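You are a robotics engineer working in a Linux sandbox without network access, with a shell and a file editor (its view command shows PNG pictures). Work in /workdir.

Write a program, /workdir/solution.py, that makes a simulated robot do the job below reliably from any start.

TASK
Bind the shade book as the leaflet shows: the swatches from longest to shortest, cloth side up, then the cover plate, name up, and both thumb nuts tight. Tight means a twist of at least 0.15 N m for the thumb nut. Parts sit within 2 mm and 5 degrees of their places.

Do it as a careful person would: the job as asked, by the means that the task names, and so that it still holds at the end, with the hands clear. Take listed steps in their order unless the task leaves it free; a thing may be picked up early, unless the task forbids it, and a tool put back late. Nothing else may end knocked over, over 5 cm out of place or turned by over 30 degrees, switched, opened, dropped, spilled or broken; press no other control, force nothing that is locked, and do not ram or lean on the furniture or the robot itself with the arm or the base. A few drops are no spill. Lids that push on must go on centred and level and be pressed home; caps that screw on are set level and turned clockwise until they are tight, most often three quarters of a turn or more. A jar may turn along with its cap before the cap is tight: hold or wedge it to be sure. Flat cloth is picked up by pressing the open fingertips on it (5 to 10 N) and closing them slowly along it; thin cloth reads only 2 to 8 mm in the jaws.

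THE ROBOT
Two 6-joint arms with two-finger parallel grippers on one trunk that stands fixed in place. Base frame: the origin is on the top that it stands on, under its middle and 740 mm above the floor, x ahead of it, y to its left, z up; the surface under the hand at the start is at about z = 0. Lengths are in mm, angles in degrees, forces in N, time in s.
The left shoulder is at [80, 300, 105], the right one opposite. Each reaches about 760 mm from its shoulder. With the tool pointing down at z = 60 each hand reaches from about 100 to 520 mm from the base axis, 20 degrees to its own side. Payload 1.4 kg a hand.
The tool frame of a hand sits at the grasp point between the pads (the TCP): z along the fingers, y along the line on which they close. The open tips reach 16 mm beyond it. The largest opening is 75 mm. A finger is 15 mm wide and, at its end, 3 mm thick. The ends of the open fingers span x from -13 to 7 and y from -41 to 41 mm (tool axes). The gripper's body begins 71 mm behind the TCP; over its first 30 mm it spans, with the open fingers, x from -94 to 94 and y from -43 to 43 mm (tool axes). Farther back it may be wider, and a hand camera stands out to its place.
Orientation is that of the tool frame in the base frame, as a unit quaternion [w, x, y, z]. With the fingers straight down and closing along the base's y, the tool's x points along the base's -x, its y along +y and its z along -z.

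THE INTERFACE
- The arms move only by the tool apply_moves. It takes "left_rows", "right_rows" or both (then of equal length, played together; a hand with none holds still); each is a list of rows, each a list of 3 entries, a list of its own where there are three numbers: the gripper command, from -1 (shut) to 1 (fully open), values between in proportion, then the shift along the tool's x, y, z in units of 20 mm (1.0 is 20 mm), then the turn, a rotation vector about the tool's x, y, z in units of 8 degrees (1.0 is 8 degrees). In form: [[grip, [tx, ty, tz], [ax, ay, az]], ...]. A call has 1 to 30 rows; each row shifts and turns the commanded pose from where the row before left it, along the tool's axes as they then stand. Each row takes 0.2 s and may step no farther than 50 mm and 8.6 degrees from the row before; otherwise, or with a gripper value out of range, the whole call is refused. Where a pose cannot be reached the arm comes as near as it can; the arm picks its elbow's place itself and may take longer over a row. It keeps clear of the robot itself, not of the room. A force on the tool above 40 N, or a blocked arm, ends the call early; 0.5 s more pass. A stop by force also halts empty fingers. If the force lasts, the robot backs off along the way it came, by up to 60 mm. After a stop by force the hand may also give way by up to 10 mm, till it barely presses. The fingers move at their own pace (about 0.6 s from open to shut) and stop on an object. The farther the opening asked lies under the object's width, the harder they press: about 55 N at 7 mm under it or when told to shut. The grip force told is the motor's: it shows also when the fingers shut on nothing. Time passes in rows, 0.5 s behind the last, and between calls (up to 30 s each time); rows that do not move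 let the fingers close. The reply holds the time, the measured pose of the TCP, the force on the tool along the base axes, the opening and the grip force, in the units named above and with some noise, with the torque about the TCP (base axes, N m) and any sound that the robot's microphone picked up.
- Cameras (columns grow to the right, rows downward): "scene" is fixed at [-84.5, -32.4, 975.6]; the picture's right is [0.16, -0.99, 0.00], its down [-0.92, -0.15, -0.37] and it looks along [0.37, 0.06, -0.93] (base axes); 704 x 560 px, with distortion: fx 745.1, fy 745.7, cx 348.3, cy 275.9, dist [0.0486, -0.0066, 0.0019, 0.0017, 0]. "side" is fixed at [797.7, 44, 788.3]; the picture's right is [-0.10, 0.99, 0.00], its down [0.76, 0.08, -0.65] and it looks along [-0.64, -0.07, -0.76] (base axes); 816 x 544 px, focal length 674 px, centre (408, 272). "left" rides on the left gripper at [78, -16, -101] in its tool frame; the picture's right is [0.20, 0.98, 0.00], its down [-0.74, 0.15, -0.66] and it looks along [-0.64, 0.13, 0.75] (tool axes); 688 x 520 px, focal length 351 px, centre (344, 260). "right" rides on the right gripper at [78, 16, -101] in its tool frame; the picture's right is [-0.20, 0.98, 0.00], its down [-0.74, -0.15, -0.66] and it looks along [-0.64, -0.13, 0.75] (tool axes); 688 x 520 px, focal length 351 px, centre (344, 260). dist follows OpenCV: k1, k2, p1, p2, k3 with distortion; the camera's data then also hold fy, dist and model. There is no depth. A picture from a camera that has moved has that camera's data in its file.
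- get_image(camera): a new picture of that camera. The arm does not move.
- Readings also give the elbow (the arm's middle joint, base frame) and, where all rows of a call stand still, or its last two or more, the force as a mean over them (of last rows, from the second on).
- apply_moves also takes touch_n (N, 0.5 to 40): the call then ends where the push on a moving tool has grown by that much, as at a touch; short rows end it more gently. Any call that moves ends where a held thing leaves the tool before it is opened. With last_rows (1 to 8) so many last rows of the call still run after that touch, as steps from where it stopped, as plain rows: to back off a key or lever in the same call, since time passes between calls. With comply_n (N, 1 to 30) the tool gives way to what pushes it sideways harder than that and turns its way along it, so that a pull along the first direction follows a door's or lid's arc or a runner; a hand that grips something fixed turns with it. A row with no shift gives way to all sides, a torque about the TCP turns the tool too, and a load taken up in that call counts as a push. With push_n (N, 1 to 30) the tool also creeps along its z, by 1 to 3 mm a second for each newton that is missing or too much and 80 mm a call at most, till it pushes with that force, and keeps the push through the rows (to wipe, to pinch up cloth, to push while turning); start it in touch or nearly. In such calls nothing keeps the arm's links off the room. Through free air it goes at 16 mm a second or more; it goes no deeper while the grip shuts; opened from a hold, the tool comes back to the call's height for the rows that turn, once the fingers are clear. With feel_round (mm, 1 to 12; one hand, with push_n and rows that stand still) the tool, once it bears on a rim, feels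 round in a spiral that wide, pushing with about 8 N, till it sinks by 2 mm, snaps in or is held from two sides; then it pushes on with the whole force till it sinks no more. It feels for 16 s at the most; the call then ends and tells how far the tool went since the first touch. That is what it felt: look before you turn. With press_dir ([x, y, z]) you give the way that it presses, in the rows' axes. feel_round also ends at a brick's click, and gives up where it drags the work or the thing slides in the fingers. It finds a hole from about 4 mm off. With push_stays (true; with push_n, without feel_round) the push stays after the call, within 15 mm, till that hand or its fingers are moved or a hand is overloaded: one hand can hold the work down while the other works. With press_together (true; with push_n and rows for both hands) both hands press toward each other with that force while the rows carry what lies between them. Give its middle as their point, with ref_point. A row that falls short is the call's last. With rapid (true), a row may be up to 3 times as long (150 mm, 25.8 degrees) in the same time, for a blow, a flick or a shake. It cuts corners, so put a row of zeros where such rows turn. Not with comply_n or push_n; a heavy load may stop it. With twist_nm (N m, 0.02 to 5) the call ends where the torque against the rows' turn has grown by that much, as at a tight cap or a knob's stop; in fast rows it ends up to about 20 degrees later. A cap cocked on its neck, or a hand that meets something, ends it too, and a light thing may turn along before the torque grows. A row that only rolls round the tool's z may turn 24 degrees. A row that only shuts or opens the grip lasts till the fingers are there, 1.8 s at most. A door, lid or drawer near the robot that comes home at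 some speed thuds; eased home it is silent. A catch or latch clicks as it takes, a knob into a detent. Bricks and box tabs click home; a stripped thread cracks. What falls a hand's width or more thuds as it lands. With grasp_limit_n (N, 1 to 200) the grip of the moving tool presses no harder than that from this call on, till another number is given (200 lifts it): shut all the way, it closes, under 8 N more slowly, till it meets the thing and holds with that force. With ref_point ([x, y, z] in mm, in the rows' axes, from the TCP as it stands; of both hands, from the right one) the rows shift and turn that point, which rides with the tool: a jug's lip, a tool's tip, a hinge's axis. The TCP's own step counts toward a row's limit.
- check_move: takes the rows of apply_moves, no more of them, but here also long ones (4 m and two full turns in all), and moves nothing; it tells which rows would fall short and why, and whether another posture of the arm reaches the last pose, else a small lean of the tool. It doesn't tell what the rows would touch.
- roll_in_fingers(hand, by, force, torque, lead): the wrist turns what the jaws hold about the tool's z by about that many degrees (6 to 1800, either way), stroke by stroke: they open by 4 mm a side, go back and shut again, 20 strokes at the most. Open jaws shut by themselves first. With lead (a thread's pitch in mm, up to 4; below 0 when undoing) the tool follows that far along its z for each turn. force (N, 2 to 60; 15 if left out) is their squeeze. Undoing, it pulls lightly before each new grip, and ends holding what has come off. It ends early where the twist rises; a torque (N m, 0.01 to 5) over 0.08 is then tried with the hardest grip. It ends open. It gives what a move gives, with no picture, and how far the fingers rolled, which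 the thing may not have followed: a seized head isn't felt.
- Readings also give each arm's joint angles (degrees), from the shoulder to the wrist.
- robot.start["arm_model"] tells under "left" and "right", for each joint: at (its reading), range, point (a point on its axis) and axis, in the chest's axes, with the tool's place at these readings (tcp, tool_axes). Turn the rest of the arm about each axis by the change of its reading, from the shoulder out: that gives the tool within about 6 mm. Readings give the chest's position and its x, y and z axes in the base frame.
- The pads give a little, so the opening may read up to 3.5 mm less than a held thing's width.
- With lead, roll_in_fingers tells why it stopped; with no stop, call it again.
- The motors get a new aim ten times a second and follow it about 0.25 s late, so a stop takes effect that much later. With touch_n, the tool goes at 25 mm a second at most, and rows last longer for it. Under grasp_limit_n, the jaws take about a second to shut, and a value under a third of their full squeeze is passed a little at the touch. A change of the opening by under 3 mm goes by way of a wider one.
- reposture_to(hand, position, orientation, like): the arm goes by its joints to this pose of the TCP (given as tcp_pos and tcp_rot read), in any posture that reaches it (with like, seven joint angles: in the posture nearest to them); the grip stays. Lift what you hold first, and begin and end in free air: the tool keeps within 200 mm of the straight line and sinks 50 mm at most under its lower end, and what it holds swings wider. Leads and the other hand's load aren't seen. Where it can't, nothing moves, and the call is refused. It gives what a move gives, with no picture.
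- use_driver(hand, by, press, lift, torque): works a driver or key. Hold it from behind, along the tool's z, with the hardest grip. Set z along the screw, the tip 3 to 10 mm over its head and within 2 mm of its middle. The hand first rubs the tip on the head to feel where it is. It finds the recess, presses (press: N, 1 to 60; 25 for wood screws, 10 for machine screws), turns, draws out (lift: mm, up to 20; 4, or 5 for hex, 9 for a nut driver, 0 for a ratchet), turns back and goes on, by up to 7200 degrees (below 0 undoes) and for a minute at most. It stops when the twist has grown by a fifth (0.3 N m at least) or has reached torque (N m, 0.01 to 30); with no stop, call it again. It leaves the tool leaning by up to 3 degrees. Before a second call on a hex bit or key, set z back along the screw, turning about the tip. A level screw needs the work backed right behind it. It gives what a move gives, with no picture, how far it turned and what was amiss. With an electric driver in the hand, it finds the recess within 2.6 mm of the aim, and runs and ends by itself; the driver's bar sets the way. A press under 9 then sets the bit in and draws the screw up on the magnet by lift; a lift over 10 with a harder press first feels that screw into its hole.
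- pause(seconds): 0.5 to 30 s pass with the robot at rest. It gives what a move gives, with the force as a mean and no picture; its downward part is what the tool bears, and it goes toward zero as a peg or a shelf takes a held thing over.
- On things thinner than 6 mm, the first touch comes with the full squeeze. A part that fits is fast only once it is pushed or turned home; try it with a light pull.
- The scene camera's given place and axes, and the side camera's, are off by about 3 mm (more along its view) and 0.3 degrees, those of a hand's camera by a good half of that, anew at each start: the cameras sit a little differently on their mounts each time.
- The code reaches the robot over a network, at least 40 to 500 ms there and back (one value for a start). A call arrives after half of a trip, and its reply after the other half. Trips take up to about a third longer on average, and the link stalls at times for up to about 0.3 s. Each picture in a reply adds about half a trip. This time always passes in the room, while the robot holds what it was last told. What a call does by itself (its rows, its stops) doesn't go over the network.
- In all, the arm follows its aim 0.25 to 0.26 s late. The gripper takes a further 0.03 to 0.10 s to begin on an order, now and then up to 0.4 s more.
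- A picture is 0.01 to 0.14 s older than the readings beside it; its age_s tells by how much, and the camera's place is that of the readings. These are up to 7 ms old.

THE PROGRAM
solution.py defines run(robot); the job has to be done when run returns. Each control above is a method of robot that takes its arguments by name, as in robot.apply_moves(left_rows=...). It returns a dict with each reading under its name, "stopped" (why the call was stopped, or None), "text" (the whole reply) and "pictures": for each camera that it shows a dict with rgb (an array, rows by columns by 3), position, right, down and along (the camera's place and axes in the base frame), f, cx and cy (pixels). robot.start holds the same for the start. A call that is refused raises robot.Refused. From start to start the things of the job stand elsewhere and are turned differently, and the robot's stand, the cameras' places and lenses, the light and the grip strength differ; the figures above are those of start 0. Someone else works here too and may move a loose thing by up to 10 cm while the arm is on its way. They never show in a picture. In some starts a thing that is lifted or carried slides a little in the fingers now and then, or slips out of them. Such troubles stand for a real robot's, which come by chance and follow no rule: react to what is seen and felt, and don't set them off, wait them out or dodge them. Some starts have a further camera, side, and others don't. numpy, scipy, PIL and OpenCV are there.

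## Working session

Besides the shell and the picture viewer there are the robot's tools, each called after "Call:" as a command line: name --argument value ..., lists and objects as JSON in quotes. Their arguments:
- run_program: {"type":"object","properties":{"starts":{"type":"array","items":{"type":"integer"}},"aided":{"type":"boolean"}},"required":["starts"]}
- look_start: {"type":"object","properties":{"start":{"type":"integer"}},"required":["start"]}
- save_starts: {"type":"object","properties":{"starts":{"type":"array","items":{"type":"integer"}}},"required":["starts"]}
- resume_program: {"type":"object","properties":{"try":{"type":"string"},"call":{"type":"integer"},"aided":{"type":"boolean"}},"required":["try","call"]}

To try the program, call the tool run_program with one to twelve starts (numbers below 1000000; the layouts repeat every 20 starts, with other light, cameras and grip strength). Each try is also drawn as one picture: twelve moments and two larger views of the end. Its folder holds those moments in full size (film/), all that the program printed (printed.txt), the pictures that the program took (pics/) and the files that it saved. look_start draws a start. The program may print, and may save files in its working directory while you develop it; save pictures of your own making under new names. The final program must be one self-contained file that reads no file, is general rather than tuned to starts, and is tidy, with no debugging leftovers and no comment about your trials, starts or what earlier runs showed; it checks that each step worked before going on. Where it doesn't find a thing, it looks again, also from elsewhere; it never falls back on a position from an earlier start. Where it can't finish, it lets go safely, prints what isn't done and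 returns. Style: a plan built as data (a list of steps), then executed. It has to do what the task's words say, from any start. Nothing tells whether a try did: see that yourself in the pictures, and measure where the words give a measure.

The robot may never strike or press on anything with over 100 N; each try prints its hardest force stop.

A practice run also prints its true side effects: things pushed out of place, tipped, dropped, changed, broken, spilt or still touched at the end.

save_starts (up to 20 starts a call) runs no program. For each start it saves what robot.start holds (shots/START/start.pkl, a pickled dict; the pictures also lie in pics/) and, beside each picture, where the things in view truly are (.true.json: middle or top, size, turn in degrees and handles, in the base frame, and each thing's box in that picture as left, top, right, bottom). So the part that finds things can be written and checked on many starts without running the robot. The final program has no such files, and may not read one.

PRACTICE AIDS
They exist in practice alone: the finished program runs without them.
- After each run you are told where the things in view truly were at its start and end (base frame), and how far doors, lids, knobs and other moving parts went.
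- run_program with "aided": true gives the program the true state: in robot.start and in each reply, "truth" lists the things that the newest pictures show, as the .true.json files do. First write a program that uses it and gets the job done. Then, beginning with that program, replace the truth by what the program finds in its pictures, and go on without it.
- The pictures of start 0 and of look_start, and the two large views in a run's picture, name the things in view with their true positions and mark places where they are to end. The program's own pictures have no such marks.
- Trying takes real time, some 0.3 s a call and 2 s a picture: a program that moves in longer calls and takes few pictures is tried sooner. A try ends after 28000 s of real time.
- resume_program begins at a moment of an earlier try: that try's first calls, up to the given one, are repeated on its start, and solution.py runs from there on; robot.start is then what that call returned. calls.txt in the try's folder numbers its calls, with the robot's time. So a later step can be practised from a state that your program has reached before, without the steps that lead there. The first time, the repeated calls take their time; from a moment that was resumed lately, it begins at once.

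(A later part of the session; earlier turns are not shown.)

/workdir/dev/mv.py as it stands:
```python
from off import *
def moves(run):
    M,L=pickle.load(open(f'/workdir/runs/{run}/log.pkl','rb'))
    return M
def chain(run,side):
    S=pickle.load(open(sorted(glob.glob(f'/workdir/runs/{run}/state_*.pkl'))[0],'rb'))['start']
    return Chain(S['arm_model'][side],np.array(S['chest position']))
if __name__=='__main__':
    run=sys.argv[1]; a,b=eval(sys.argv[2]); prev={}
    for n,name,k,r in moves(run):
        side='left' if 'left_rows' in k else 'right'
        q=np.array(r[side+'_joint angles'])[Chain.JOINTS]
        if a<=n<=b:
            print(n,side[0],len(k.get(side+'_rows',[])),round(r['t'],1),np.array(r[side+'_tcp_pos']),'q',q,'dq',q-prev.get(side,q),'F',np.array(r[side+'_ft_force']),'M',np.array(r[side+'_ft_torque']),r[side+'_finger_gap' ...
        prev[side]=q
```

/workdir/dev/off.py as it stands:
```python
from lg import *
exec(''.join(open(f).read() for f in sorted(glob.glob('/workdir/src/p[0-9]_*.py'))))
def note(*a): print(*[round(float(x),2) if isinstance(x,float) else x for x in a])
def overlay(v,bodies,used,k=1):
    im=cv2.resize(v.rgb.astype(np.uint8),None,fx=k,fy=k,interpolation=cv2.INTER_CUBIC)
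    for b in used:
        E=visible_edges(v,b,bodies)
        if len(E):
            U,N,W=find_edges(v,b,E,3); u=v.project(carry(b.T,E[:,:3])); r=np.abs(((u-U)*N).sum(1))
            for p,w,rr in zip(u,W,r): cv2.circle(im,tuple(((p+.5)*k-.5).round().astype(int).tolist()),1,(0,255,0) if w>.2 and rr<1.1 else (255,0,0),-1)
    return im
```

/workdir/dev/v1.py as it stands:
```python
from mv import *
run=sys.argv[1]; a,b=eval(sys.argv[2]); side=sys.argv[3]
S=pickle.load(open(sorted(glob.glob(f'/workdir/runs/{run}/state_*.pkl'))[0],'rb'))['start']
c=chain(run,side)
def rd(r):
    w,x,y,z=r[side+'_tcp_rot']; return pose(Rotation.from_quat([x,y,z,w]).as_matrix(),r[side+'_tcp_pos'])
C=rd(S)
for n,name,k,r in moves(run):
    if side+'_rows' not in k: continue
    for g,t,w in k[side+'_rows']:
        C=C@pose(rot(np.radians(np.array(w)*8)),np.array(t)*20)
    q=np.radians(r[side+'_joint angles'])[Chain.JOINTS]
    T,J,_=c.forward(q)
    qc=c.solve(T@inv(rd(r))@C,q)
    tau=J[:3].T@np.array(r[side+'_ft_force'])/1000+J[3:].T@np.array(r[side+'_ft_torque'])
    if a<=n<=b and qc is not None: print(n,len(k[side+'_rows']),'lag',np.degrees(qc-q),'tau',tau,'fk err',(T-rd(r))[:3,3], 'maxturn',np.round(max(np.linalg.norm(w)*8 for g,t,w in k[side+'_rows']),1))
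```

```bash
cd /workdir/runs; for s in 24 21 23; do echo == $s; grep TROUBLE 011_start$s/out.txt; sed -n '/CHECKPOINT.*cover/,$p' 011_start$s/out.txt | cut -c1-210; done
```

```text
== 24
[186|p36|353s] CHECKPOINT 186 cover
[186|p36|353s] turner far [(160, 'right', 15), (160, 'right', 20), (160, 'right', 25), (160, 'right', 30), (100, 'left', 25), (120, 'left', 30)]
[188|p37|359s] nut spot [ 185.88 -368.37    9.  ] 480.11
[188|p37|359s] nut spot [ 283.05 -373.64    9.  ] 434.75
[189|p37|359s] grasp 77.9 right [ 185.79 -365.17   19.01] 15.0 271.5 44 True 0.0
[191|p38|371s]   look r  [ 185.2 -362.9   47.1] d [-0.   1.4 -1.1] [ 0.  -0.2 -0.1] sd [1.26 0.72 0.89] boa21/30
[191|p38|371s] nut [ 183.52 -369.64    8.76] 0.02 117.91
[194|p39|377s]   look r UNSURE [ 179.9 -364.6   15.4] d [-0.   0.3 -0.3] [0. 0. 0.] sd [1.26 0.82 0.75] boa16/26 held 0.76 [-5.4 -0.   9.1] 13.8 gap 22.1
[194|p39|377s] CHECKPOINT 194 nut held
[197|p40|387s]   look r  [435.  -27.9  78.1] d [ 0.5 -1.5 -0. ] [-0.2  0.  -0.1] sd [0.17 0.15 0.21] boa96/167 pos22/30 cov17/17 held 0.79 [-5.3 -0.1  9.1] 13.8 gap 22.1
[197|p40|387s] hover [3.24 0.79 0.  ] 5.28 [ 0.37  1.69 35.23]
[202|p41|392s]   look r  [438.3 -27.1  69.7] d [ 0.6 -0.5  0.3] [-0.1 -0.1  0. ] sd [0.16 0.15 0.19] boa88/156 pos17/23 cov17/17 held 0.89 [-5.1 -0.1  9.3] 13.8 gap 22.1
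[202|p41|392s] hover [-0.51 -0.27  0.  ] -3.19 [ 0.19  1.07 35.16]
[204|p42|396s]   look r  [437.8 -27.3  76.6] d [-0.2 -0.4 -0.1] [-0.1 -0.  -0. ] sd [0.26 0.22 0.3 ] boa95/168 pos8/34 cov0/19 held 0.81 [-5.1 -0.1  9.3] 13.8 gap 22.1
[204|p42|396s] hover [0.26 0.11 0.  ] 3.81 [ 0.34 -0.46 35.46]
[205|p42|398s] nut in [-0.78 -0.05  2.02] 0.38
[205|p42|398s] CHECKPOINT 205 nut offered
[206|p43|398s]   look r UNSURE [438.  -27.   74.7] d [0.7 0.1 0.9] [ 0.  -0.1 -0.1] sd [0.26 0.25 0.29] boa91/166 pos6/28 cov0/19 held 0.89 [-5.  -0.1  9.3] 14.0 gap 22.1
[206|p43|398s] [([441.0, -20.0, 66.0], 59.0, 2, [59.0, 74.0]), ([279.0, -370.0, 7.0], -141.0, 0, [0.0, 14.0])] [443.74 -23.19  57.  ]
[206|p43|398s] ends [115.78026988563455, -44.21973011436545] 35.78
[207|p43|402s] first 22.1 [-0.17  0.84  1.74] 0.58 -58.52 F [-6.6, -4.3, -0.9] [0.13, -0.2, 0.08] lag [ 0.17  2.01 -1.58  1.57  1.62  2.28]
[208|p44|402s]   look r  [437.  -19.7  75.7] d [0.7 0.4 1.3] [ 0.2 -0.2  0.1] sd [0.16 0.22 0.23] boa186/201 pos9/24 tea0/11 cov0/17 held 0.9 [-5.1 -0.1  9.2] 13.8 gap 22.1
[208|p44|402s] [([441.0, -19.0, 66.0], -1.0, 1, [58.0, 73.0]), ([279.0, -370.0, 7.0], -141.0, 0, [0.0, 14.0])]
[210|p45|404s]   look r  [436.8 -19.6  76. ] d [-0.4  0.5 -0.3] [ 0.  -0.  -0.1] sd [0.15 0.14 0.17] boa169/183 pos8/29 tea0/11 cov1/16 nut49/59
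[210|p45|404s] [([441.0, -19.0, 66.0], -1.0, 2, [58.0, 73.0]), ([279.0, -370.0, 7.0], -141.0, 0, [0.0, 14.0])]
[211|p45|408s] back 40.2 [-4.03  6.09 -0.24] 1.02 58.55 F [-7.4, -4.8, -2.0] [-0.03, -0.01, -0.05] lag [-0.56  2.27 -2.94  1.97 -0.28 -2.77]
[212|p46|408s]   look r UNSURE [437.1 -26.1  72.6] d [ 1.2 -0.9 -0.6] [ 0.1 -0.1  0.2] sd [0.15 0.28 0.12] boa77/174 pos5/31 yel12/17 pin11/21 tea15/22 cov8/25 nut3/48
[212|p46|408s] [([441.0, -19.0, 66.0], -1.0, 2, [58.0, 73.0]), ([279.0, -370.0, 7.0], -141.0, 0, [0.0, 14.0])]
[213|p46|410s] shut 23.7 [-0.94  3.03 -2.25] 0.87 60.47 F [-4.5, -3.8, -0.1] [0.01, 0.0, -0.02] lag [-0.16  1.67 -2.34  1.97  0.02 -0.47]
[214|p46|414s] turn 23.7 [-0.24 -2.95 -3.79] 0.15 -58.81 F [-5.1, -5.3, 0.3] [0.11, -0.01, 0.05] lag [ 0.38  2.01 -3.1   3.01  1.02  2.22]
[215|p47|414s]   look r  [439.3 -22.   69.6] d [0.8 0.9 0.8] [ 0.2 -0.2  0.1] sd [0.16 0.19 0.17] boa171/188 pos2/30 tea0/10 cov15/17 nut0/31
[215|p47|414s] [([439.0, -21.0, 59.0], -122.0, 0, [52.0, 66.0]), ([279.0, -370.0, 7.0], -141.0, 0, [0.0, 14.0])]
[217|p48|416s]   look r  [439.4 -22.1  69.8] d [-0.5  0.4 -0.3] [ 0.   0.  -0.1] sd [0.15 0.16 0.15] boa159/174 pos2/30 tea0/11 cov14/16 nut4/59
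[217|p48|416s] [([439.0, -21.0, 59.0], -123.0, 0, [52.0, 66.0]), ([279.0, -370.0, 7.0], -141.0, 0, [0.0, 14.0])]
[218|p48|421s] back 40.4 [-4.35  4.65 -6.32] 1.23 58.42 F [-6.6, -4.7, -2.1] [-0.01, -0.05, -0.05] lag [-0.36  2.05 -2.44  1.63 -0.18 -2.67]
[219|p49|421s]   look r  [439.  -26.6  66.1] d [ 1.3  0.9 -0.1] [-0.  -0.1  0.1] sd [0.12 0.23 0.1 ] boa68/158 pos18/33 yel13/14 pin20/21 tea22/22 cov10/20 nut3/46
[219|p49|421s] [([439.0, -21.0, 59.0], -123.0, 0, [52.0, 66.0]), ([279.0, -370.0, 7.0], -141.0, 0, [0.0, 14.0])]
[220|p49|422s] shut 23.7 [ 0.83  3.22 -5.66] 0.83 60.34 F [-5.3, -4.0, -0.8] [-0.08, -0.01, -0.06] lag [-0.26  1.95 -2.24  2.03 -0.08 -0.67]
[221|p49|427s] turn 23.7 [ 0.17 -2.15 -6.18] 0.27 -58.81 F [-5.1, -5.2, -0.8] [0.04, 0.01, 0.12] lag [ 0.28  1.75 -1.76  1.96  0.82  2.24]
[222|p50|427s]   look r  [439.2 -22.   67.4] d [0.6 0.1 0.8] [ 0.1 -0.1  0.1] sd [0.16 0.18 0.17] boa174/185 pos6/32 tea0/11 cov14/16 nut0/30
[222|p50|427s] [([439.0, -20.0, 59.0], 117.0, 0, [52.0, 66.0]), ([279.0, -370.0, 7.0], -141.0, 0, [0.0, 14.0])]
[224|p51|429s]   look r  [439.1 -22.   67.5] d [-0.5  0.1 -0.2] [ 0.   0.  -0.1] sd [0.15 0.2  0.19] boa164/175 pos2/32 tea0/11 cov14/15 nut4/57
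[224|p51|429s] [([439.0, -20.0, 59.0], 116.0, 0, [52.0, 66.0]), ([279.0, -370.0, 7.0], -141.0, 0, [0.0, 14.0])]
[225|p51|433s] back 39.4 [-2.64  4.97 -7.55] 1.08 58.5 F [-5.9, -4.1, -2.1] [0.0, -0.05, -0.03] lag [-0.45  1.58 -1.5   1.09 -0.27 -2.75]
[226|p52|433s]   look r  [439.  -26.5  64.8] d [ 0.7  0.2 -0.4] [ 0.  -0.2  0.1] sd [0.13 0.23 0.1 ] boa69/148 pos19/33 yel10/14 pin21/21 tea21/22 cov10/20 nut4/45
[226|p52|433s] [([439.0, -20.0, 59.0], 117.0, 0, [52.0, 66.0]), ([279.0, -370.0, 7.0], -141.0, 0, [0.0, 14.0])]
[227|p52|435s] shut 22.3 [ 1.29  4.14 -7.88] 0.95 60.54 F [-2.1, -1.0, -0.8] [-0.12, -0.04, 0.0] lag [-0.35  1.48 -1.4   1.59  0.03 -0.55]
[228|p52|439s] turn 22.3 [ 0.96 -3.63 -7.77] 0.66 -58.81 F [-6.3, -6.0, 0.2] [0.14, -0.26, 0.07] lag [ 0.29  1.7  -1.54  1.82  0.52  2.25]
[229|p53|439s]   look r  [440.3 -22.6  65.6] d [0.5 0.7 0.8] [ 0.1 -0.2 -0. ] sd [0.16 0.2  0.18] boa172/187 pos2/32 tea0/11 cov15/17 nut0/29
[229|p53|439s] [([439.0, -21.0, 59.0], -2.0, 0, [52.0, 66.0]), ([279.0, -370.0, 7.0], -141.0, 0, [0.0, 14.0])]
[229|p53|439s] CHECKPOINT 229 three strokes
[229|p53|439s] real 541.8 cpu 54.09
== 21
[175|p35|328s] CHECKPOINT 175 cover
[175|p35|328s] turner far [(180, 'right', 15), (180, 'right', 20), (180, 'right', 25), (180, 'right', 30), (140, 'left', 15), (140, 'left', 20), (150, 'left', 25), (160, 'left', 30)]
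[177|p36|335s] nut spot [ 181.69 -388.42    9.  ] 464.85
[177|p36|335s] nut spot [ 267.63 -353.81    9.  ] 450.81
[178|p36|335s] grasp 9.5 right [ 181.19 -385.25   19.01] 15.0 279.01 44 True 0.0
[180|p37|342s]   look r UNSURE [ 182.  -383.6   46.8] d [-0.3 -0.   0.1] [0. 0. 0.] sd [0.59 1.38 1.14] boa3/30
[180|p37|342s] nut [ 182.08 -393.39    9.11] 0.11 91.15
[183|p38|346s]   look r UNSURE [ 181.  -387.    17.3] d [-0.2 -0.   0.1] [0. 0. 0.] sd [0.68 1.39 1.07] boa4/27 held 0.81 [-5.  -0.1  9.9] 13.4 gap 22.2
[183|p38|346s] CHECKPOINT 183 nut held
[186|p39|356s]   look r  [379.4 -16.2  88.8] d [0.4 0.3 0.7] [-0.2 -0.1 -0. ] sd [0.16 0.14 0.2 ] boa127/173 pos34/46 cov22/22 held 0.93 [-4.8 -0.3  9.9] 13.0 gap 22.2
[186|p39|356s] hover [1.63 2.22 0.  ] 15.24 [-0.21 -0.25 41.53]
[189|p40|359s]   look r  [380.8 -13.6  89. ] d [-0.3  0.7  0.4] [-0.  0.  0.] sd [0.14 0.13 0.18] boa135/175 pos32/46 cov23/23 held 0.97 [-4.8 -0.3  9.8] 12.6 gap 22.2
[189|p40|359s] hover [ 0.29 -0.34  0.  ] 15.53 [ 0.5  -1.04 41.58]
[191|p40|362s] nut in [-0.38 -0.04 -1.22] 1.16
[191|p40|362s] CHECKPOINT 191 nut offered
[192|p41|362s]   look r  [380.5 -14.6  73.7] d [0.7 0.4 1.6] [ 0.1 -0.1 -0. ] sd [0.13 0.14 0.16] boa118/159 pos17/23 cov16/16 held 0.88 [-4.8 -0.3  9.8] 12.6 gap 22.2
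[192|p41|362s] [([270.0, -364.0, 7.0], 61.0, 0, [0.0, 14.0]), ([389.0, -22.0, 64.0], -158.0, 2, [57.0, 71.0])] [385.87 -10.12  57.  ]
[192|p41|362s] ends [131.67316301028436, -48.32683698971564] 41.67
[193|p41|366s] first 22.2 [ 0.6  -0.95 -1.45] 0.38 -58.53 F [-5.0, -4.8, -2.1] [0.07, -0.02, 0.08] lag [-0.06  1.3  -0.58  0.99  0.65  2.17]
[194|p42|366s]   look r  [380.3  -8.1  72.8] d [-0.3  0.1  1. ] [ 0.2 -0.3  0.3] sd [0.1  0.11 0.12] boa180/198 pos21/23 cov17/18 held 0.94 [-4.7 -0.3  9.9] 12.9 gap 22.2
[194|p42|366s] [([270.0, -364.0, 7.0], 61.0, 0, [0.0, 14.0]), ([390.0, -20.0, 63.0], 142.0, 0, [56.0, 71.0])]
[196|p43|368s]   look r  [380.2  -7.9  73.1] d [-0.3 -0.1 -0.3] [ 0.  -0.1 -0.1] sd [0.1  0.11 0.13] boa158/174 pos20/23 cov15/17 nut14/59
[196|p43|368s] [([270.0, -364.0, 7.0], 61.0, 0, [0.0, 14.0]), ([390.0, -21.0, 60.0], 142.0, 0, [53.0, 67.0])]
[197|p43|372s] back 40.5 [ 0.74 -0.15 -0.91] 0.26 58.39 F [-3.9, -3.9, -1.7] [-0.03, -0.06, -0.06] lag [-0.01  1.48 -0.87  1.26 -1.07 -2.29]
[198|p44|372s]   look r  [387.6 -17.1  74.1] d [1.1 0.6 1.2] [-0.1 -0.3 -0.2] sd [0.09 0.21 0.12] boa118/149 pos21/23 bla9/9 yel17/17 pin10/21 tea13/21 cov21/25 nut12/59
[198|p44|372s] [([270.0, -364.0, 7.0], 61.0, 0, [0.0, 14.0]), ([390.0, -21.0, 60.0], 142.0, 0, [53.0, 67.0])]
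[199|p44|374s] shut 23.7 [ 1.11 -0.21  0.19] 0.16 60.17 F [-3.3, -2.5, -0.4] [-0.04, -0.07, -0.07] lag [-0.01  1.48 -0.77  0.76 -0.77 -0.39]
[200|p44|378s] turn 23.7 [ 0.06 -1.52 -0.8 ] 0.48 -58.03 F [-4.9, -4.3, -1.5] [-0.02, 0.19, 0.08] lag [ 0.05  1.71 -0.91  1.25  0.58  2.75]
[201|p45|378s]   look r  [380.4  -8.8  73.4] d [-0.5 -0.2  0.6] [ 0.1 -0.4  0.1] sd [0.11 0.1  0.12] boa177/197 pos17/23 cov18/18 nut3/32
[201|p45|378s] [([270.0, -364.0, 7.0], 61.0, 0, [0.0, 14.0]), ([391.0, -21.0, 59.0], 22.0, 0, [52.0, 66.0])]
[203|p46|380s]   look r  [380.5  -8.9  73.5] d [-0.6  0.1 -0.4] [ 0.  -0.1 -0. ] sd [0.1  0.09 0.11] boa165/179 pos16/23 cov17/17 nut10/59
[203|p46|380s] [([270.0, -364.0, 7.0], 61.0, 0, [0.0, 14.0]), ([391.0, -21.0, 59.0], 22.0, 0, [52.0, 66.0])]
[204|p46|385s] back 39.8 [0.4  0.21 0.06] 0.15 58.67 F [-4.2, -3.4, -2.0] [-0.04, -0.04, -0.03] lag [-0.02  1.54 -0.96  1.16 -1.01 -2.1 ]
[205|p47|385s]   look r  [386.9 -17.4  74.7] d [ 0.7 -0.   1.7] [-0.2 -0.3 -0.1] sd [0.09 0.21 0.12] boa126/148 pos19/23 bla9/9 yel18/18 pin11/21 tea13/22 cov17/25 nut11/59
[205|p47|385s] [([270.0, -364.0, 7.0], 61.0, 0, [0.0, 14.0]), ([391.0, -21.0, 59.0], 22.0, 0, [52.0, 66.0])]
[206|p47|386s] shut 23.6 [0.7  0.79 1.2 ] 0.21 60.37 F [-3.6, -2.8, 0.3] [-0.04, -0.04, -0.04] lag [-0.12  1.44 -0.76  0.76 -0.71 -0.4 ]
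[207|p47|390s] turn 23.6 [ 0.12 -1.4  -0.32] 0.54 -58.41 F [-5.2, -5.8, 0.2] [0.16, -0.06, 0.05] lag [ 0.03  1.48 -0.61  0.94  0.54  2.44]
[208|p48|390s]   look r  [380.8  -8.8  73.6] d [ 0.1 -0.4  0.5] [ 0.1 -0.2  0.2] sd [0.1  0.11 0.12] boa176/198 pos22/23 cov17/18 nut5/34
[208|p48|390s] [([270.0, -364.0, 7.0], 61.0, 0, [0.0, 14.0]), ([390.0, -21.0, 59.0], -97.0, 0, [52.0, 66.0])]
[210|p49|392s]   look r  [380.9  -8.7  73.7] d [-0.8  0.  -0.3] [-0.   0.  -0.1] sd [0.1  0.1  0.13] boa161/177 pos21/23 cov17/17 nut11/59
[210|p49|392s] [([270.0, -364.0, 7.0], 61.0, 0, [0.0, 14.0]), ([390.0, -21.0, 59.0], -99.0, 0, [52.0, 66.0])]
[211|p49|397s] back 40.2 [ 0.35  0.6  -0.45] 0.14 58.42 F [-5.4, -3.8, -2.3] [-0.02, -0.06, -0.02] lag [-0.13  1.58 -1.09  1.4  -1.04 -2.4 ]
[212|p50|397s]   look r  [386.9 -17.3  73.9] d [1.4 0.2 0.7] [-0.1 -0.2 -0.2] sd [0.1  0.21 0.11] boa125/146 pos20/23 bla9/9 yel18/18 pin9/21 tea13/22 cov23/25 nut9/59
[212|p50|397s] [([270.0, -364.0, 7.0], 61.0, 0, [0.0, 14.0]), ([390.0, -21.0, 59.0], -99.0, 0, [52.0, 66.0])]
[213|p50|398s] shut 22.3 [0.65 0.32 0.1 ] 0.14 60.09 F [-4.8, -3.7, -0.5] [0.0, -0.12, -0.04] lag [-0.13  1.58 -0.99  0.9  -0.84 -0.6 ]
[214|p50|402s] turn 22.3 [-0.48 -0.64 -0.55] 0.39 -58.42 F [-4.7, -4.4, -0.2] [0.2, -0.07, 0.09] lag [-0.06  1.49 -0.73  0.97  0.73  2.34]
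[215|p51|402s]   look r  [379.9  -8.6  73.3] d [ 0.  -0.2  0.3] [0.1 0.  0.1] sd [0.11 0.1  0.12] boa171/198 pos21/23 cov17/18 nut5/32
[215|p51|402s] [([270.0, -364.0, 7.0], 61.0, 0, [0.0, 14.0]), ([390.0, -21.0, 59.0], 141.0, 0, [52.0, 66.0])]
[215|p51|402s] CHECKPOINT 215 three strokes
[215|p51|402s] real 466.93 cpu 44.82
== 23
[174|p36|370s] CHECKPOINT 174 cover
[174|p36|370s] turner far [(180, 'right', 15), (170, 'right', 20), (160, 'right', 25), (160, 'right', 30), (100, 'left', 20), (120, 'left', 25), (140, 'left', 30)]
[176|p37|377s] nut spot [ 200.88 -362.05    9.  ] 442.57
[176|p37|377s] nut spot [ 336.85 -395.76    9.  ] 440.51
[177|p37|377s] grasp 18.73 right [ 200.53 -358.87   19.01] 15.0 276.24 44 True 0.0
[179|p38|388s]   look r  [ 200.  -355.1   46.4] d [ 0.8  1.  -1.2] [ 0.  -0.1 -0. ] sd [0.21 0.69 0.81] boa34/34
[179|p38|388s] nut [ 200.4  -362.25   10.33] 15.06 -96.08
[180|p38|388s] grasp 107.22 right [ 200.55 -360.85   20.75] 5.0 263.92 44 False 15.06
[182|p39|396s]   look r  [ 200.9 -359.1   49.6] d [ 0.5  0.4 -0.4] [ 0. -0. -0.] sd [0.32 0.53 0.89] boa34/34
[182|p39|396s] nut [ 200.19 -362.05   10.3 ] 15.43 -95.57
[185|p40|402s]   look r  [ 200.9 -360.1   17.6] d [ 0.5  0.3 -0.5] [0.  0.  0.1] sd [0.37 0.59 0.8 ] boa29/29 held 0.87 [-1.7  0.1  7.8] 20.0 gap 22.3
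[188|p41|414s]   look r  [223.9  64.3  42.7] d [ 1.8 -0.  -1.6] [-0.1  0.  -0. ] sd [0.1  0.12 0.19] boa133/147 blu12/12 red9/15 gre9/14 bla12/12 yel9/10 held 0.8 [-1.7  0.1  7.8] 20.0 gap 22.3
[189|p41|416s] set down [224.78  69.35  20.11] 0.69
[192|p42|420s]   look r  [230.   64.6  57.5] d [ 0.3 -0.1 -1.2] [-0.1 -0.  -0.1] sd [0.12 0.11 0.18] boa141/160 blu9/9 red8/13 gre10/15 bla14/14 yel12/12 pin9/10 tea5/9
[192|p42|420s] nut [226.79  70.9   19.84] 0.06 -7.17
[193|p42|420s] grasp 5.0 right [225.48  67.98  29.85] 15.0 65.77 44 True 0.06
[195|p43|426s]   look r  [227.2  69.9  60.2] d [ 0.4  0.4 -0.3] [ 0.  -0.2  0. ] sd [0.11 0.11 0.23] boa118/144 red7/12 gre11/15 bla13/13 yel10/11 pin7/9
[195|p43|426s] nut [226.68  70.74  19.7 ] 0.09 2.68
[198|p44|431s]   look r  [227.2  70.4  30.1] d [1.5 0.1 0.2] [ 0.1 -0.1  0. ] sd [0.09 0.1  0.21] boa91/111 blu11/11 red9/14 gre7/12 bla10/10 held 0.85 [ 1.9 -0.  10.7] 14.9 gap 22.0
[198|p44|431s] CHECKPOINT 198 nut held
[200|p45|438s]   look r  [439.  -18.7  92. ] d [-1.2  0.1 -0.4] [-0.1 -0.1  0. ] sd [0.16 0.13 0.2 ] boa125/183 pos34/46 cov25/25 held 0.95 [ 1.9 -0.  10.7] 15.0 gap 22.0
[200|p45|438s] hover [ 2.66  0.45 -0.  ] 16.09 [ 0.02  0.14 36.53]
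[205|p46|445s]   look r  [441.1 -18.1  92.2] d [-0.5  0.   0. ] [-0. -0.  0.] sd [0.17 0.12 0.19] boa121/182 pos30/46 cov26/26 held 0.98 [ 1.9 -0.  10.8] 15.1 gap 22.0
[205|p46|445s] hover [ 0.43 -0.26 -0.  ] 16.28 [-0.04 -0.34 36.55]
[210|p46|454s] nut in [-0.29  0.02 -4.15] 2.09
[210|p46|454s] CHECKPOINT 210 nut offered
[211|p47|454s]   look r  [441.6 -18.   72.7] d [ 0.7 -0.4  0.8] [ 0.1 -0.  -0.1] sd [0.16 0.14 0.17] boa100/165 pos15/23 cov19/19 held 0.89 [ 2.2 -0.1 10.9] 15.0 gap 22.0
[211|p47|454s] [([440.0, -20.0, 59.0], 104.0, 0, [52.0, 67.0]), ([334.0, -397.0, 7.0], -140.0, 0, [0.0, 14.0])] [441.81 -18.2   57.  ]
[211|p47|454s] ends [126.42260543194836, -53.577394568051645] 36.42
[212|p47|457s] first 21.9 [ 0.07 -1.35 -4.05] 0.23 -58.17 F [-5.4, -5.7, -2.4] [-0.05, 0.21, 0.07] lag [ 0.12  1.81 -1.28  1.44  1.02  2.67]
[213|p48|457s]   look r  [441.1 -18.4  72.7] d [-0.6  0.6  0.6] [ 0.2 -0.1  0.2] sd [0.13 0.21 0.2 ] boa180/193 pos10/23 cov17/19 held 0.9 [ 2.2 -0.1 10.9] 15.1 gap 21.9
[213|p48|457s] [([440.0, -20.0, 59.0], 45.0, 0, [52.0, 66.0]), ([334.0, -397.0, 7.0], -140.0, 0, [0.0, 14.0])]
[215|p49|460s]   look r  [441.  -18.2  73. ] d [-0.7 -0.1 -0.4] [ 0.  0. -0.] sd [0.13 0.12 0.15] boa160/169 pos10/23 cov17/19 nut55/59
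[215|p49|460s] [([440.0, -20.0, 59.0], 44.0, 0, [52.0, 66.0]), ([334.0, -397.0, 7.0], -140.0, 0, [0.0, 14.0])]
[216|p49|465s] back 39.9 [ 0.07  1.29 -2.74] 0.49 58.32 F [-5.8, -3.8, -2.3] [0.0, -0.07, -0.04] lag [-0.12  1.92 -1.41  1.66 -0.82 -2.66]
[217|p50|465s]   look r  [440.9 -17.9  74.4] d [ 0.8 -0.9  0.8] [-0.1 -0.1  0. ] sd [0.1  0.19 0.11] boa119/189 pos19/23 yel12/14 pin21/21 tea20/22 cov25/28 nut17/59
[217|p50|465s] [([440.0, -20.0, 59.0], 44.0, 0, [52.0, 66.0]), ([334.0, -397.0, 7.0], -140.0, 0, [0.0, 14.0])]
[218|p50|467s] shut 23.4 [ 0.16  0.19 -1.58] 0.35 59.97 F [-6.8, -3.4, -0.1] [0.03, -0.09, -0.06] lag [-0.12  1.62 -0.81  0.76 -0.72 -0.86]
[219|p50|471s] turn 23.4 [ 0.42 -1.58 -2.23] 0.52 -58.29 F [-4.6, -5.1, -0.2] [-0.12, 0.31, 0.09] lag [ 0.06  1.87 -0.97  1.23  0.61  2.61]
[220|p51|471s]   look r  [441.8 -18.6  74.6] d [-0.4  0.5  0.8] [0.2 0.1 0.1] sd [0.13 0.14 0.16] boa184/195 pos11/23 cov18/20 nut33/38
[220|p51|471s] [([439.0, -20.0, 59.0], -76.0, 0, [52.0, 66.0]), ([334.0, -397.0, 7.0], -140.0, 0, [0.0, 14.0])]
[222|p52|474s]   look r  [441.6 -18.7  74.8] d [-0.7  0.1 -0.5] [0.  0.1 0. ] sd [0.13 0.12 0.14] boa167/176 pos11/23 cov17/21 nut49/59
[222|p52|474s] [([439.0, -20.0, 59.0], -76.0, 0, [52.0, 66.0]), ([334.0, -397.0, 7.0], -140.0, 0, [0.0, 14.0])]
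[223|p52|479s] back 39.2 [ 0.55  1.46 -1.  ] 0.32 59.09 F [-6.1, -4.4, -2.4] [-0.04, -0.06, -0.09] lag [-0.11  1.4  -0.56  0.84 -0.71 -1.85]
[224|p53|479s]   look r  [441.6 -16.5  75.1] d [ 0.6 -0.6  0.1] [ 0.  -0.1  0.1] sd [0.1  0.15 0.11] boa115/190 pos19/23 yel11/13 pin21/21 tea22/22 cov20/29 nut22/59
[224|p53|479s] [([439.0, -20.0, 59.0], -76.0, 0, [52.0, 66.0]), ([334.0, -397.0, 7.0], -140.0, 0, [0.0, 14.0])]
[225|p53|481s] shut 22.1 [ 1.92  1.94 -1.03] 0.76 60.18 F [-3.5, -2.5, -0.7] [-0.03, -0.05, -0.05] lag [-0.11  1.4  -0.56  1.04 -0.31 -0.85]
[226|p53|485s] turn 22.1 [ 1.37 -4.68 -1.33] 1.37 -58.33 F [-5.5, -5.5, -0.4] [0.14, -0.07, 0.08] lag [ 0.07  1.55 -0.64  1.33 -0.18  2.72]
[227|p54|485s]   look r  [444.7 -19.9  75.4] d [-0.   0.8  0.9] [ 0.1 -0.   0. ] sd [0.13 0.13 0.14] boa181/197 pos10/23 cov21/21 nut27/40
[227|p54|485s] [([439.0, -21.0, 59.0], 175.0, 0, [52.0, 66.0]), ([334.0, -397.0, 7.0], -140.0, 0, [0.0, 14.0])]
[229|p55|488s]   look r  [444.6 -19.9  75.6] d [-0.8  0.2 -0.5] [ 0.   0.1 -0.1] sd [0.13 0.11 0.13] boa161/175 pos10/23 cov23/23 nut45/59
[229|p55|488s] [([439.0, -21.0, 59.0], 175.0, 0, [52.0, 66.0]), ([334.0, -397.0, 7.0], -140.0, 0, [0.0, 14.0])]
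[230|p55|493s] back 40.1 [0.41 1.26 0.54] 0.32 59.57 F [-6.5, -4.2, -1.7] [-0.02, -0.07, -0.08] lag [-0.01  1.44 -0.29  0.65 -0.6  -1.34]
[231|p56|493s]   look r  [441.7 -16.3  77.3] d [0.3 0.1 0.6] [-0.1 -0.2 -0. ] sd [0.08 0.15 0.11] boa121/190 pos16/23 yel13/14 pin21/21 tea22/22 cov28/29 nut28/59
[231|p56|493s] [([439.0, -21.0, 59.0], 175.0, 0, [52.0, 66.0]), ([334.0, -397.0, 7.0], -140.0, 0, [0.0, 14.0])]
[232|p56|495s] shut 22.3 [1.07 1.87 1.19] 0.58 60.15 F [-3.5, -2.8, -0.2] [0.02, -0.06, -0.03] lag [-0.11  1.34 -0.29  0.55 -0.3  -0.74]
[233|p56|499s] turn 22.3 [ 1.47 -3.83  0.52] 1.14 -58.19 F [-5.4, -5.3, 0.1] [0.01, 0.08, 0.12] lag [ 0.06  1.88 -1.05  1.62  0.12  2.71]
[234|p57|499s]   look r  [444.4 -19.1  77.1] d [-0.2  0.8  0.7] [0.  0.1 0. ] sd [0.1  0.13 0.14] boa179/195 pos21/23 cov23/23 nut27/42
[234|p57|499s] [([439.0, -21.0, 59.0], 51.0, 0, [52.0, 66.0]), ([334.0, -397.0, 7.0], -140.0, 0, [0.0, 14.0])]
[234|p57|499s] CHECKPOINT 234 three strokes
[234|p57|499s] real 676.24 cpu 59.9
```

```bash
cd /workdir/runs; tail -n 12 011_start22/out.txt | cut -c1-230
```

```text
[97|p22|187s]   look l  [413.7  74.   82.3] d [-0.1 -0.   0. ] [-0. -0. -0.] sd [0.41 0.45 0.33] boa118/146 held 0.95 [-6.2 -0.4  8. ] 26.1 gap 54.7
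[97|p22|187s] hover [-0.12 -0.04  0.03] 15.35 [-2.03 -1.08  0.24]
[98|p22|190s] in [-0.37  1.05 -9.51] [0.   1.91 0.37]
[102|p22|193s] down [0.6  0.52 5.19] [-0.11  0.25  0.34]
[105|p23|197s]   look l  [413.2  76.4  95.4] d [-0.8 -0.6 -0.7] [ 0.1 -0.2  0.1] sd [0.21 0.12 0.23] boa140/166 pos37/50 yel87/93
[105|p23|197s] placed 0.97 [0.25 0.08 0.  ] [-0.01 -0.29  0.12]
[105|p23|197s] book [0.04 0.73 0.  ] 0.1
[105|p23|197s] CHECKPOINT 105 yellow
[107|p24|203s]   look l  [277.8 -24.   55.9] d [0.9 0.2 0. ] [-0.   0.1  0.1] sd [0.11 0.07 0.12] boa83/110 blu14/14 red13/23 gre23/23 bla18/19 yel25/26 pin122/127 cov20/20
[111|p24|211s] STOP apply_moves stopped in row 13 (left hand): the held thing left the tool; the commanded pose is now the measured one
[111|p24|211s] TROUBLE pink the left arm was stopped: stopped in row 13 (left hand): the held thing left the tool; the commanded pose is now the measured one
[111|p24|211s] real 297.3 cpu 33.36
```

```bash
cd /workdir/dev; python3 v1.py 011_start24 "(180,229)" right | cut -c1-110; python3 mv.py 011_start24 "(186,208)" | cut -c1-200
```

```text
180 9 lag [-0.24  1.82 -0.46  0.11 -0.03 -0.05] tau [-0.01 -0.16  0.5   0.65 -0.03 -0.08] fk err [-0.01  0.1  
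181 2 lag [-0.46 -1.29  0.86 -1.51 -1.32 -0.37] tau [ 0.05 -1.1  -2.16 -1.57 -0.04  0.22] fk err [ 0.01  0.05 
182 1 lag [-0.29  1.61 -0.43  0.06 -0.11  0.02] tau [-0.21 -1.68 -1.   -0.03 -0.06 -0.05] fk err [-0.13  0.42 
183 1 lag [-0.22  1.75 -0.52  0.14 -0.1  -0.02] tau [-0.42 -0.65 -0.04  0.36  0.13 -0.04] fk err [0.07 0.21 0.
184 1 lag [-0.29  1.73 -0.24 -0.18 -0.2   0.03] tau [-0.04 -0.26 -0.25 -0.09  0.02  0.02] fk err [-0.27  0.22 
185 4 lag [-0.18  0.41 -1.3   0.94  0.08 -0.12] tau [-0.43  0.69  1.45  1.14  0.13 -0.18] fk err [-0.46  0.3  
187 21 lag [-0.61 -0.94  0.29  0.73 -0.52 -0.67] tau [ 0.34 -0.24 -1.45 -1.21 -0.19  0.1 ] fk err [-0.18  0.45
190 29 lag [ 0.04  0.03 -0.05  0.02  0.34  0.47] tau [-0.35 -0.33 -0.87 -0.22  0.48 -0.1 ] fk err [-0.24 -0.1 
192 6 lag [-0.33  0.89  0.68 -2.64  0.68 -0.31] tau [ 0.31 -1.03 -2.29 -0.07 -0.5   0.08] fk err [-0.35  0.07 
193 1 lag [-0.38  0.86  0.48 -1.02  0.91 -0.23] tau [ 0.25 -0.82 -1.98 -0.3  -0.32  0.08] fk err [ 0.02 -0.38 
195 30 lag [ 0.03 -0.24 -0.26  0.51  1.08 -0.72] tau [ 0.03 -0.19 -0.43 -0.38 -0.04  0.02] fk err [-0.19  0.22
196 11 lag [-0.18 -0.28 -2.1   0.86  0.91 -0.49] tau [ 0.33 -0.21 -0.48 -0.42 -0.15  0.02] fk err [-0.5   0.18
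198 3 lag [-0.21 -0.08 -1.23  0.57  0.6  -0.21] tau [-0.39  0.39  0.79  0.66  0.19 -0.01] fk err [-0.44  0.13 
199 3 lag [-0.22  0.03 -1.03  0.63  0.49 -0.28] tau [-0.87 -1.4  -1.57 -0.92  0.31 -0.12] fk err [-0.48  0.12 
200 3 lag [-0.22  0.11 -1.51  1.07  0.31 -0.16] tau [-0.37 -0.7  -1.13 -0.88  0.18 -0.03] fk err [0.09 0.23 0.
201 3 lag [-0.19 -0.13 -0.9   0.53  0.34 -0.16] tau [ 0.05 -1.44 -1.9  -1.26  0.2  -0.07] fk err [-0.06  0.36 
203 14 lag [-0.12 -1.11 -1.1   0.61  0.49 -0.35] tau [-0.47  1.08  1.11  0.57  0.19 -0.05] fk err [-0.24  0.02
205 4 lag [-0.22  2.23 -0.66  0.34  0.35 -0.25] tau [-0.3  -2.75 -1.41  0.22  0.24 -0.08] fk err [-0.26  0.02 
207 10 lag [-0.02  1.6  -2.26  1.87  1.92  2.08] tau [ 0.39  0.38  1.68  1.7  -0.1  -0.32] fk err [-0.41  0.06
209 1 lag [ 0.05  1.59 -2.06  1.53  1.8   0.38] tau [ 0.01 -0.34 -0.54 -0.43 -0.01  0.06] fk err [-0.61  0.38 
211 18 lag [-0.76  2.02 -3.91  2.55  0.05 -2.97] tau [ 0.24  1.17  2.46  2.2  -0.07  0.39] fk err [-0.25 -0.03
213 1 lag [-0.38  1.42 -3.33  2.48  0.31 -0.63] tau [-0.19  0.22  1.3   1.44  0.06  0.24] fk err [ 0.02  0.13 
214 18 lag [ 0.21  1.78 -4.09  3.43  1.35  2.1 ] tau [-0.47  0.03  1.44  1.7   0.1  -0.32] fk err [ 0.03  0.49
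216 1 lag [ 0.23  1.77 -4.    3.17  1.07  0.47] tau [ 0.11  0.02 -0.12 -0.16 -0.01 -0.01] fk err [-0.65  0.45 
218 18 lag [-0.55  1.71 -3.36  2.05  0.14 -2.9 ] tau [0.04 1.19 2.34 1.98 0.02 0.35] fk err [0.13 0.38 0.37] m
220 1 lag [-0.42  1.62 -3.06  2.44  0.25 -0.88] tau [-0.08  0.63  1.74  1.68  0.09  0.31] fk err [-0.28  0.38 
221 18 lag [ 0.05  1.48 -2.72  2.36  1.17  1.96] tau [-0.36  0.6   1.79  1.76  0.13 -0.4 ] fk err [0.36 0.01 0
223 1 lag [ 0.09  1.33 -2.3   1.82  0.97  0.23] tau [-0.07 -0.23 -0.51 -0.44  0.02  0.05] fk err [-0.03  0.17 
225 18 lag [-0.64  1.19 -2.23  1.51  0.01 -2.89] tau [ 0.1   1.17  2.13  1.75 -0.01  0.29] fk err [-0.52  0.14
227 1 lag [-0.51  1.29 -2.44  2.17  0.36 -0.8 ] tau [0.22 0.49 0.77 0.61 0.04 0.09] fk err [-0.21  0.47 -0.24]
228 18 lag [ 0.07  1.32 -2.31  2.2   0.77  2.04] tau [-0.38 -0.07  1.58  1.82  0.2  -0.36] fk err [-0.37  0.09
187 r 21 358.6 [ 321.4 -449.5  138.7] q [-29.4   5.2  95.2  68.   90.4  -0.6] dq [-68.1 -30.1  32.6   0.1  -6.6 -37.5] F [ 4.7 -1.2  1.2] M [-0.04 -0.05 -0.05] 75.1 
190 r 29 370.6 [ 182.1 -360.8   51.3] q [-26.6 -34.3 144.1  61.6 102.8  59.4] dq [  2.8 -39.5  48.9  -6.4  12.4  60. ] F [-0.7 -3.1  2.5] M [ 0.03 -0.01  0.07] 43.8 
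192 r 6 375.5 [ 170.7 -360.8   20.2] q [-28.1 -32.4 150.5  55.7 103.2  58.1] dq [-1.5  1.9  6.4 -5.9  0.4 -1.3] F [1.1 2.3 9.1] M [ 0.04 -0.1  -0.01] 43.7 
193 r 1 377.0 [ 176.1 -362.8   19.4] q [-28.1 -32.4 150.6  54.1 103.   58. ] dq [ 0.   0.   0.1 -1.6 -0.2 -0.1] F [1.8 1.2 6.6] M [0.01 0.01 0.  ] 22.1 
195 r 30 384.1 [436.3 -15.9  93.4] q [36.6 42.1 53.6 68.1 88.8  0.4] dq [ 64.7  74.5 -97.   14.  -14.2 -57.6] F [1.2 1.  0.4] M [ 0.02  0.02 -0.01] 22.1 
196 r 11 387.0 [431.4 -17.8  81.9] q [36.8 42.7 55.1 68.  88.8  0.3] dq [ 0.2  0.6  1.5 -0.1  0.  -0.1] F [1.  1.6 0.4] M [0.02 0.03 0.02] 22.1 
198 r 3 388.6 [432.6 -16.8  78.9] q [36.8 42.7 55.8 67.  88.8  0.3] dq [ 0.   0.   0.7 -1.   0.   0. ] F [-1.8 -2.3 -0.8] M [-0.02 -0.07 -0.04] 22.1 
199 r 3 389.9 [434.1 -15.7  77.7] q [36.8 42.7 56.1 66.3 88.8  0.3] dq [ 0.   0.   0.3 -0.7  0.   0. ] F [4.  0.6 2.9] M [-0.01  0.    0.04] 22.1 
200 r 3 391.2 [434.2 -16.4  74.8] q [36.8 42.7 56.6 65.8 89.1  0.3] dq [ 0.   0.   0.5 -0.5  0.3  0. ] F [3.2 1.5 1.3] M [-0.04 -0.04 -0.02] 22.1 
201 r 3 392.5 [434.6 -16.7  73.5] q [36.8 42.7 56.9 65.5 89.2  0.3] dq [ 0.   0.   0.3 -0.3  0.1  0. ] F [4.  3.1 2.9] M [-0.2  -0.12  0.02] 22.1 
203 r 14 396.3 [434.4 -16.9  80.4] q [36.9 40.8 58.7 64.2 89.5  0.1] dq [ 0.1 -1.9  1.8 -1.3  0.3 -0.2] F [-1.1 -2.1 -2.3] M [-0.01 -0.02  0.  ] 22.1 
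205 r 4 398.2 [434.2 -16.7  78.8] q [36.9 41.  58.8 64.1 89.4  0.1] dq [ 0.   0.2  0.1 -0.1 -0.1  0. ] F [-0.5 -1.2  6.4] M [-0.18 -0.01  0.01] 22.1 
207 r 10 401.6 [432.7 -10.   78.5] q [ 37.3  44.8  51.9  74.2 101.   58. ] dq [ 0.4  3.8 -6.9 10.1 11.6 57.9] F [-6.6 -4.3 -0.9] M [ 0.13 -0.2   0.08] 22.1 
```

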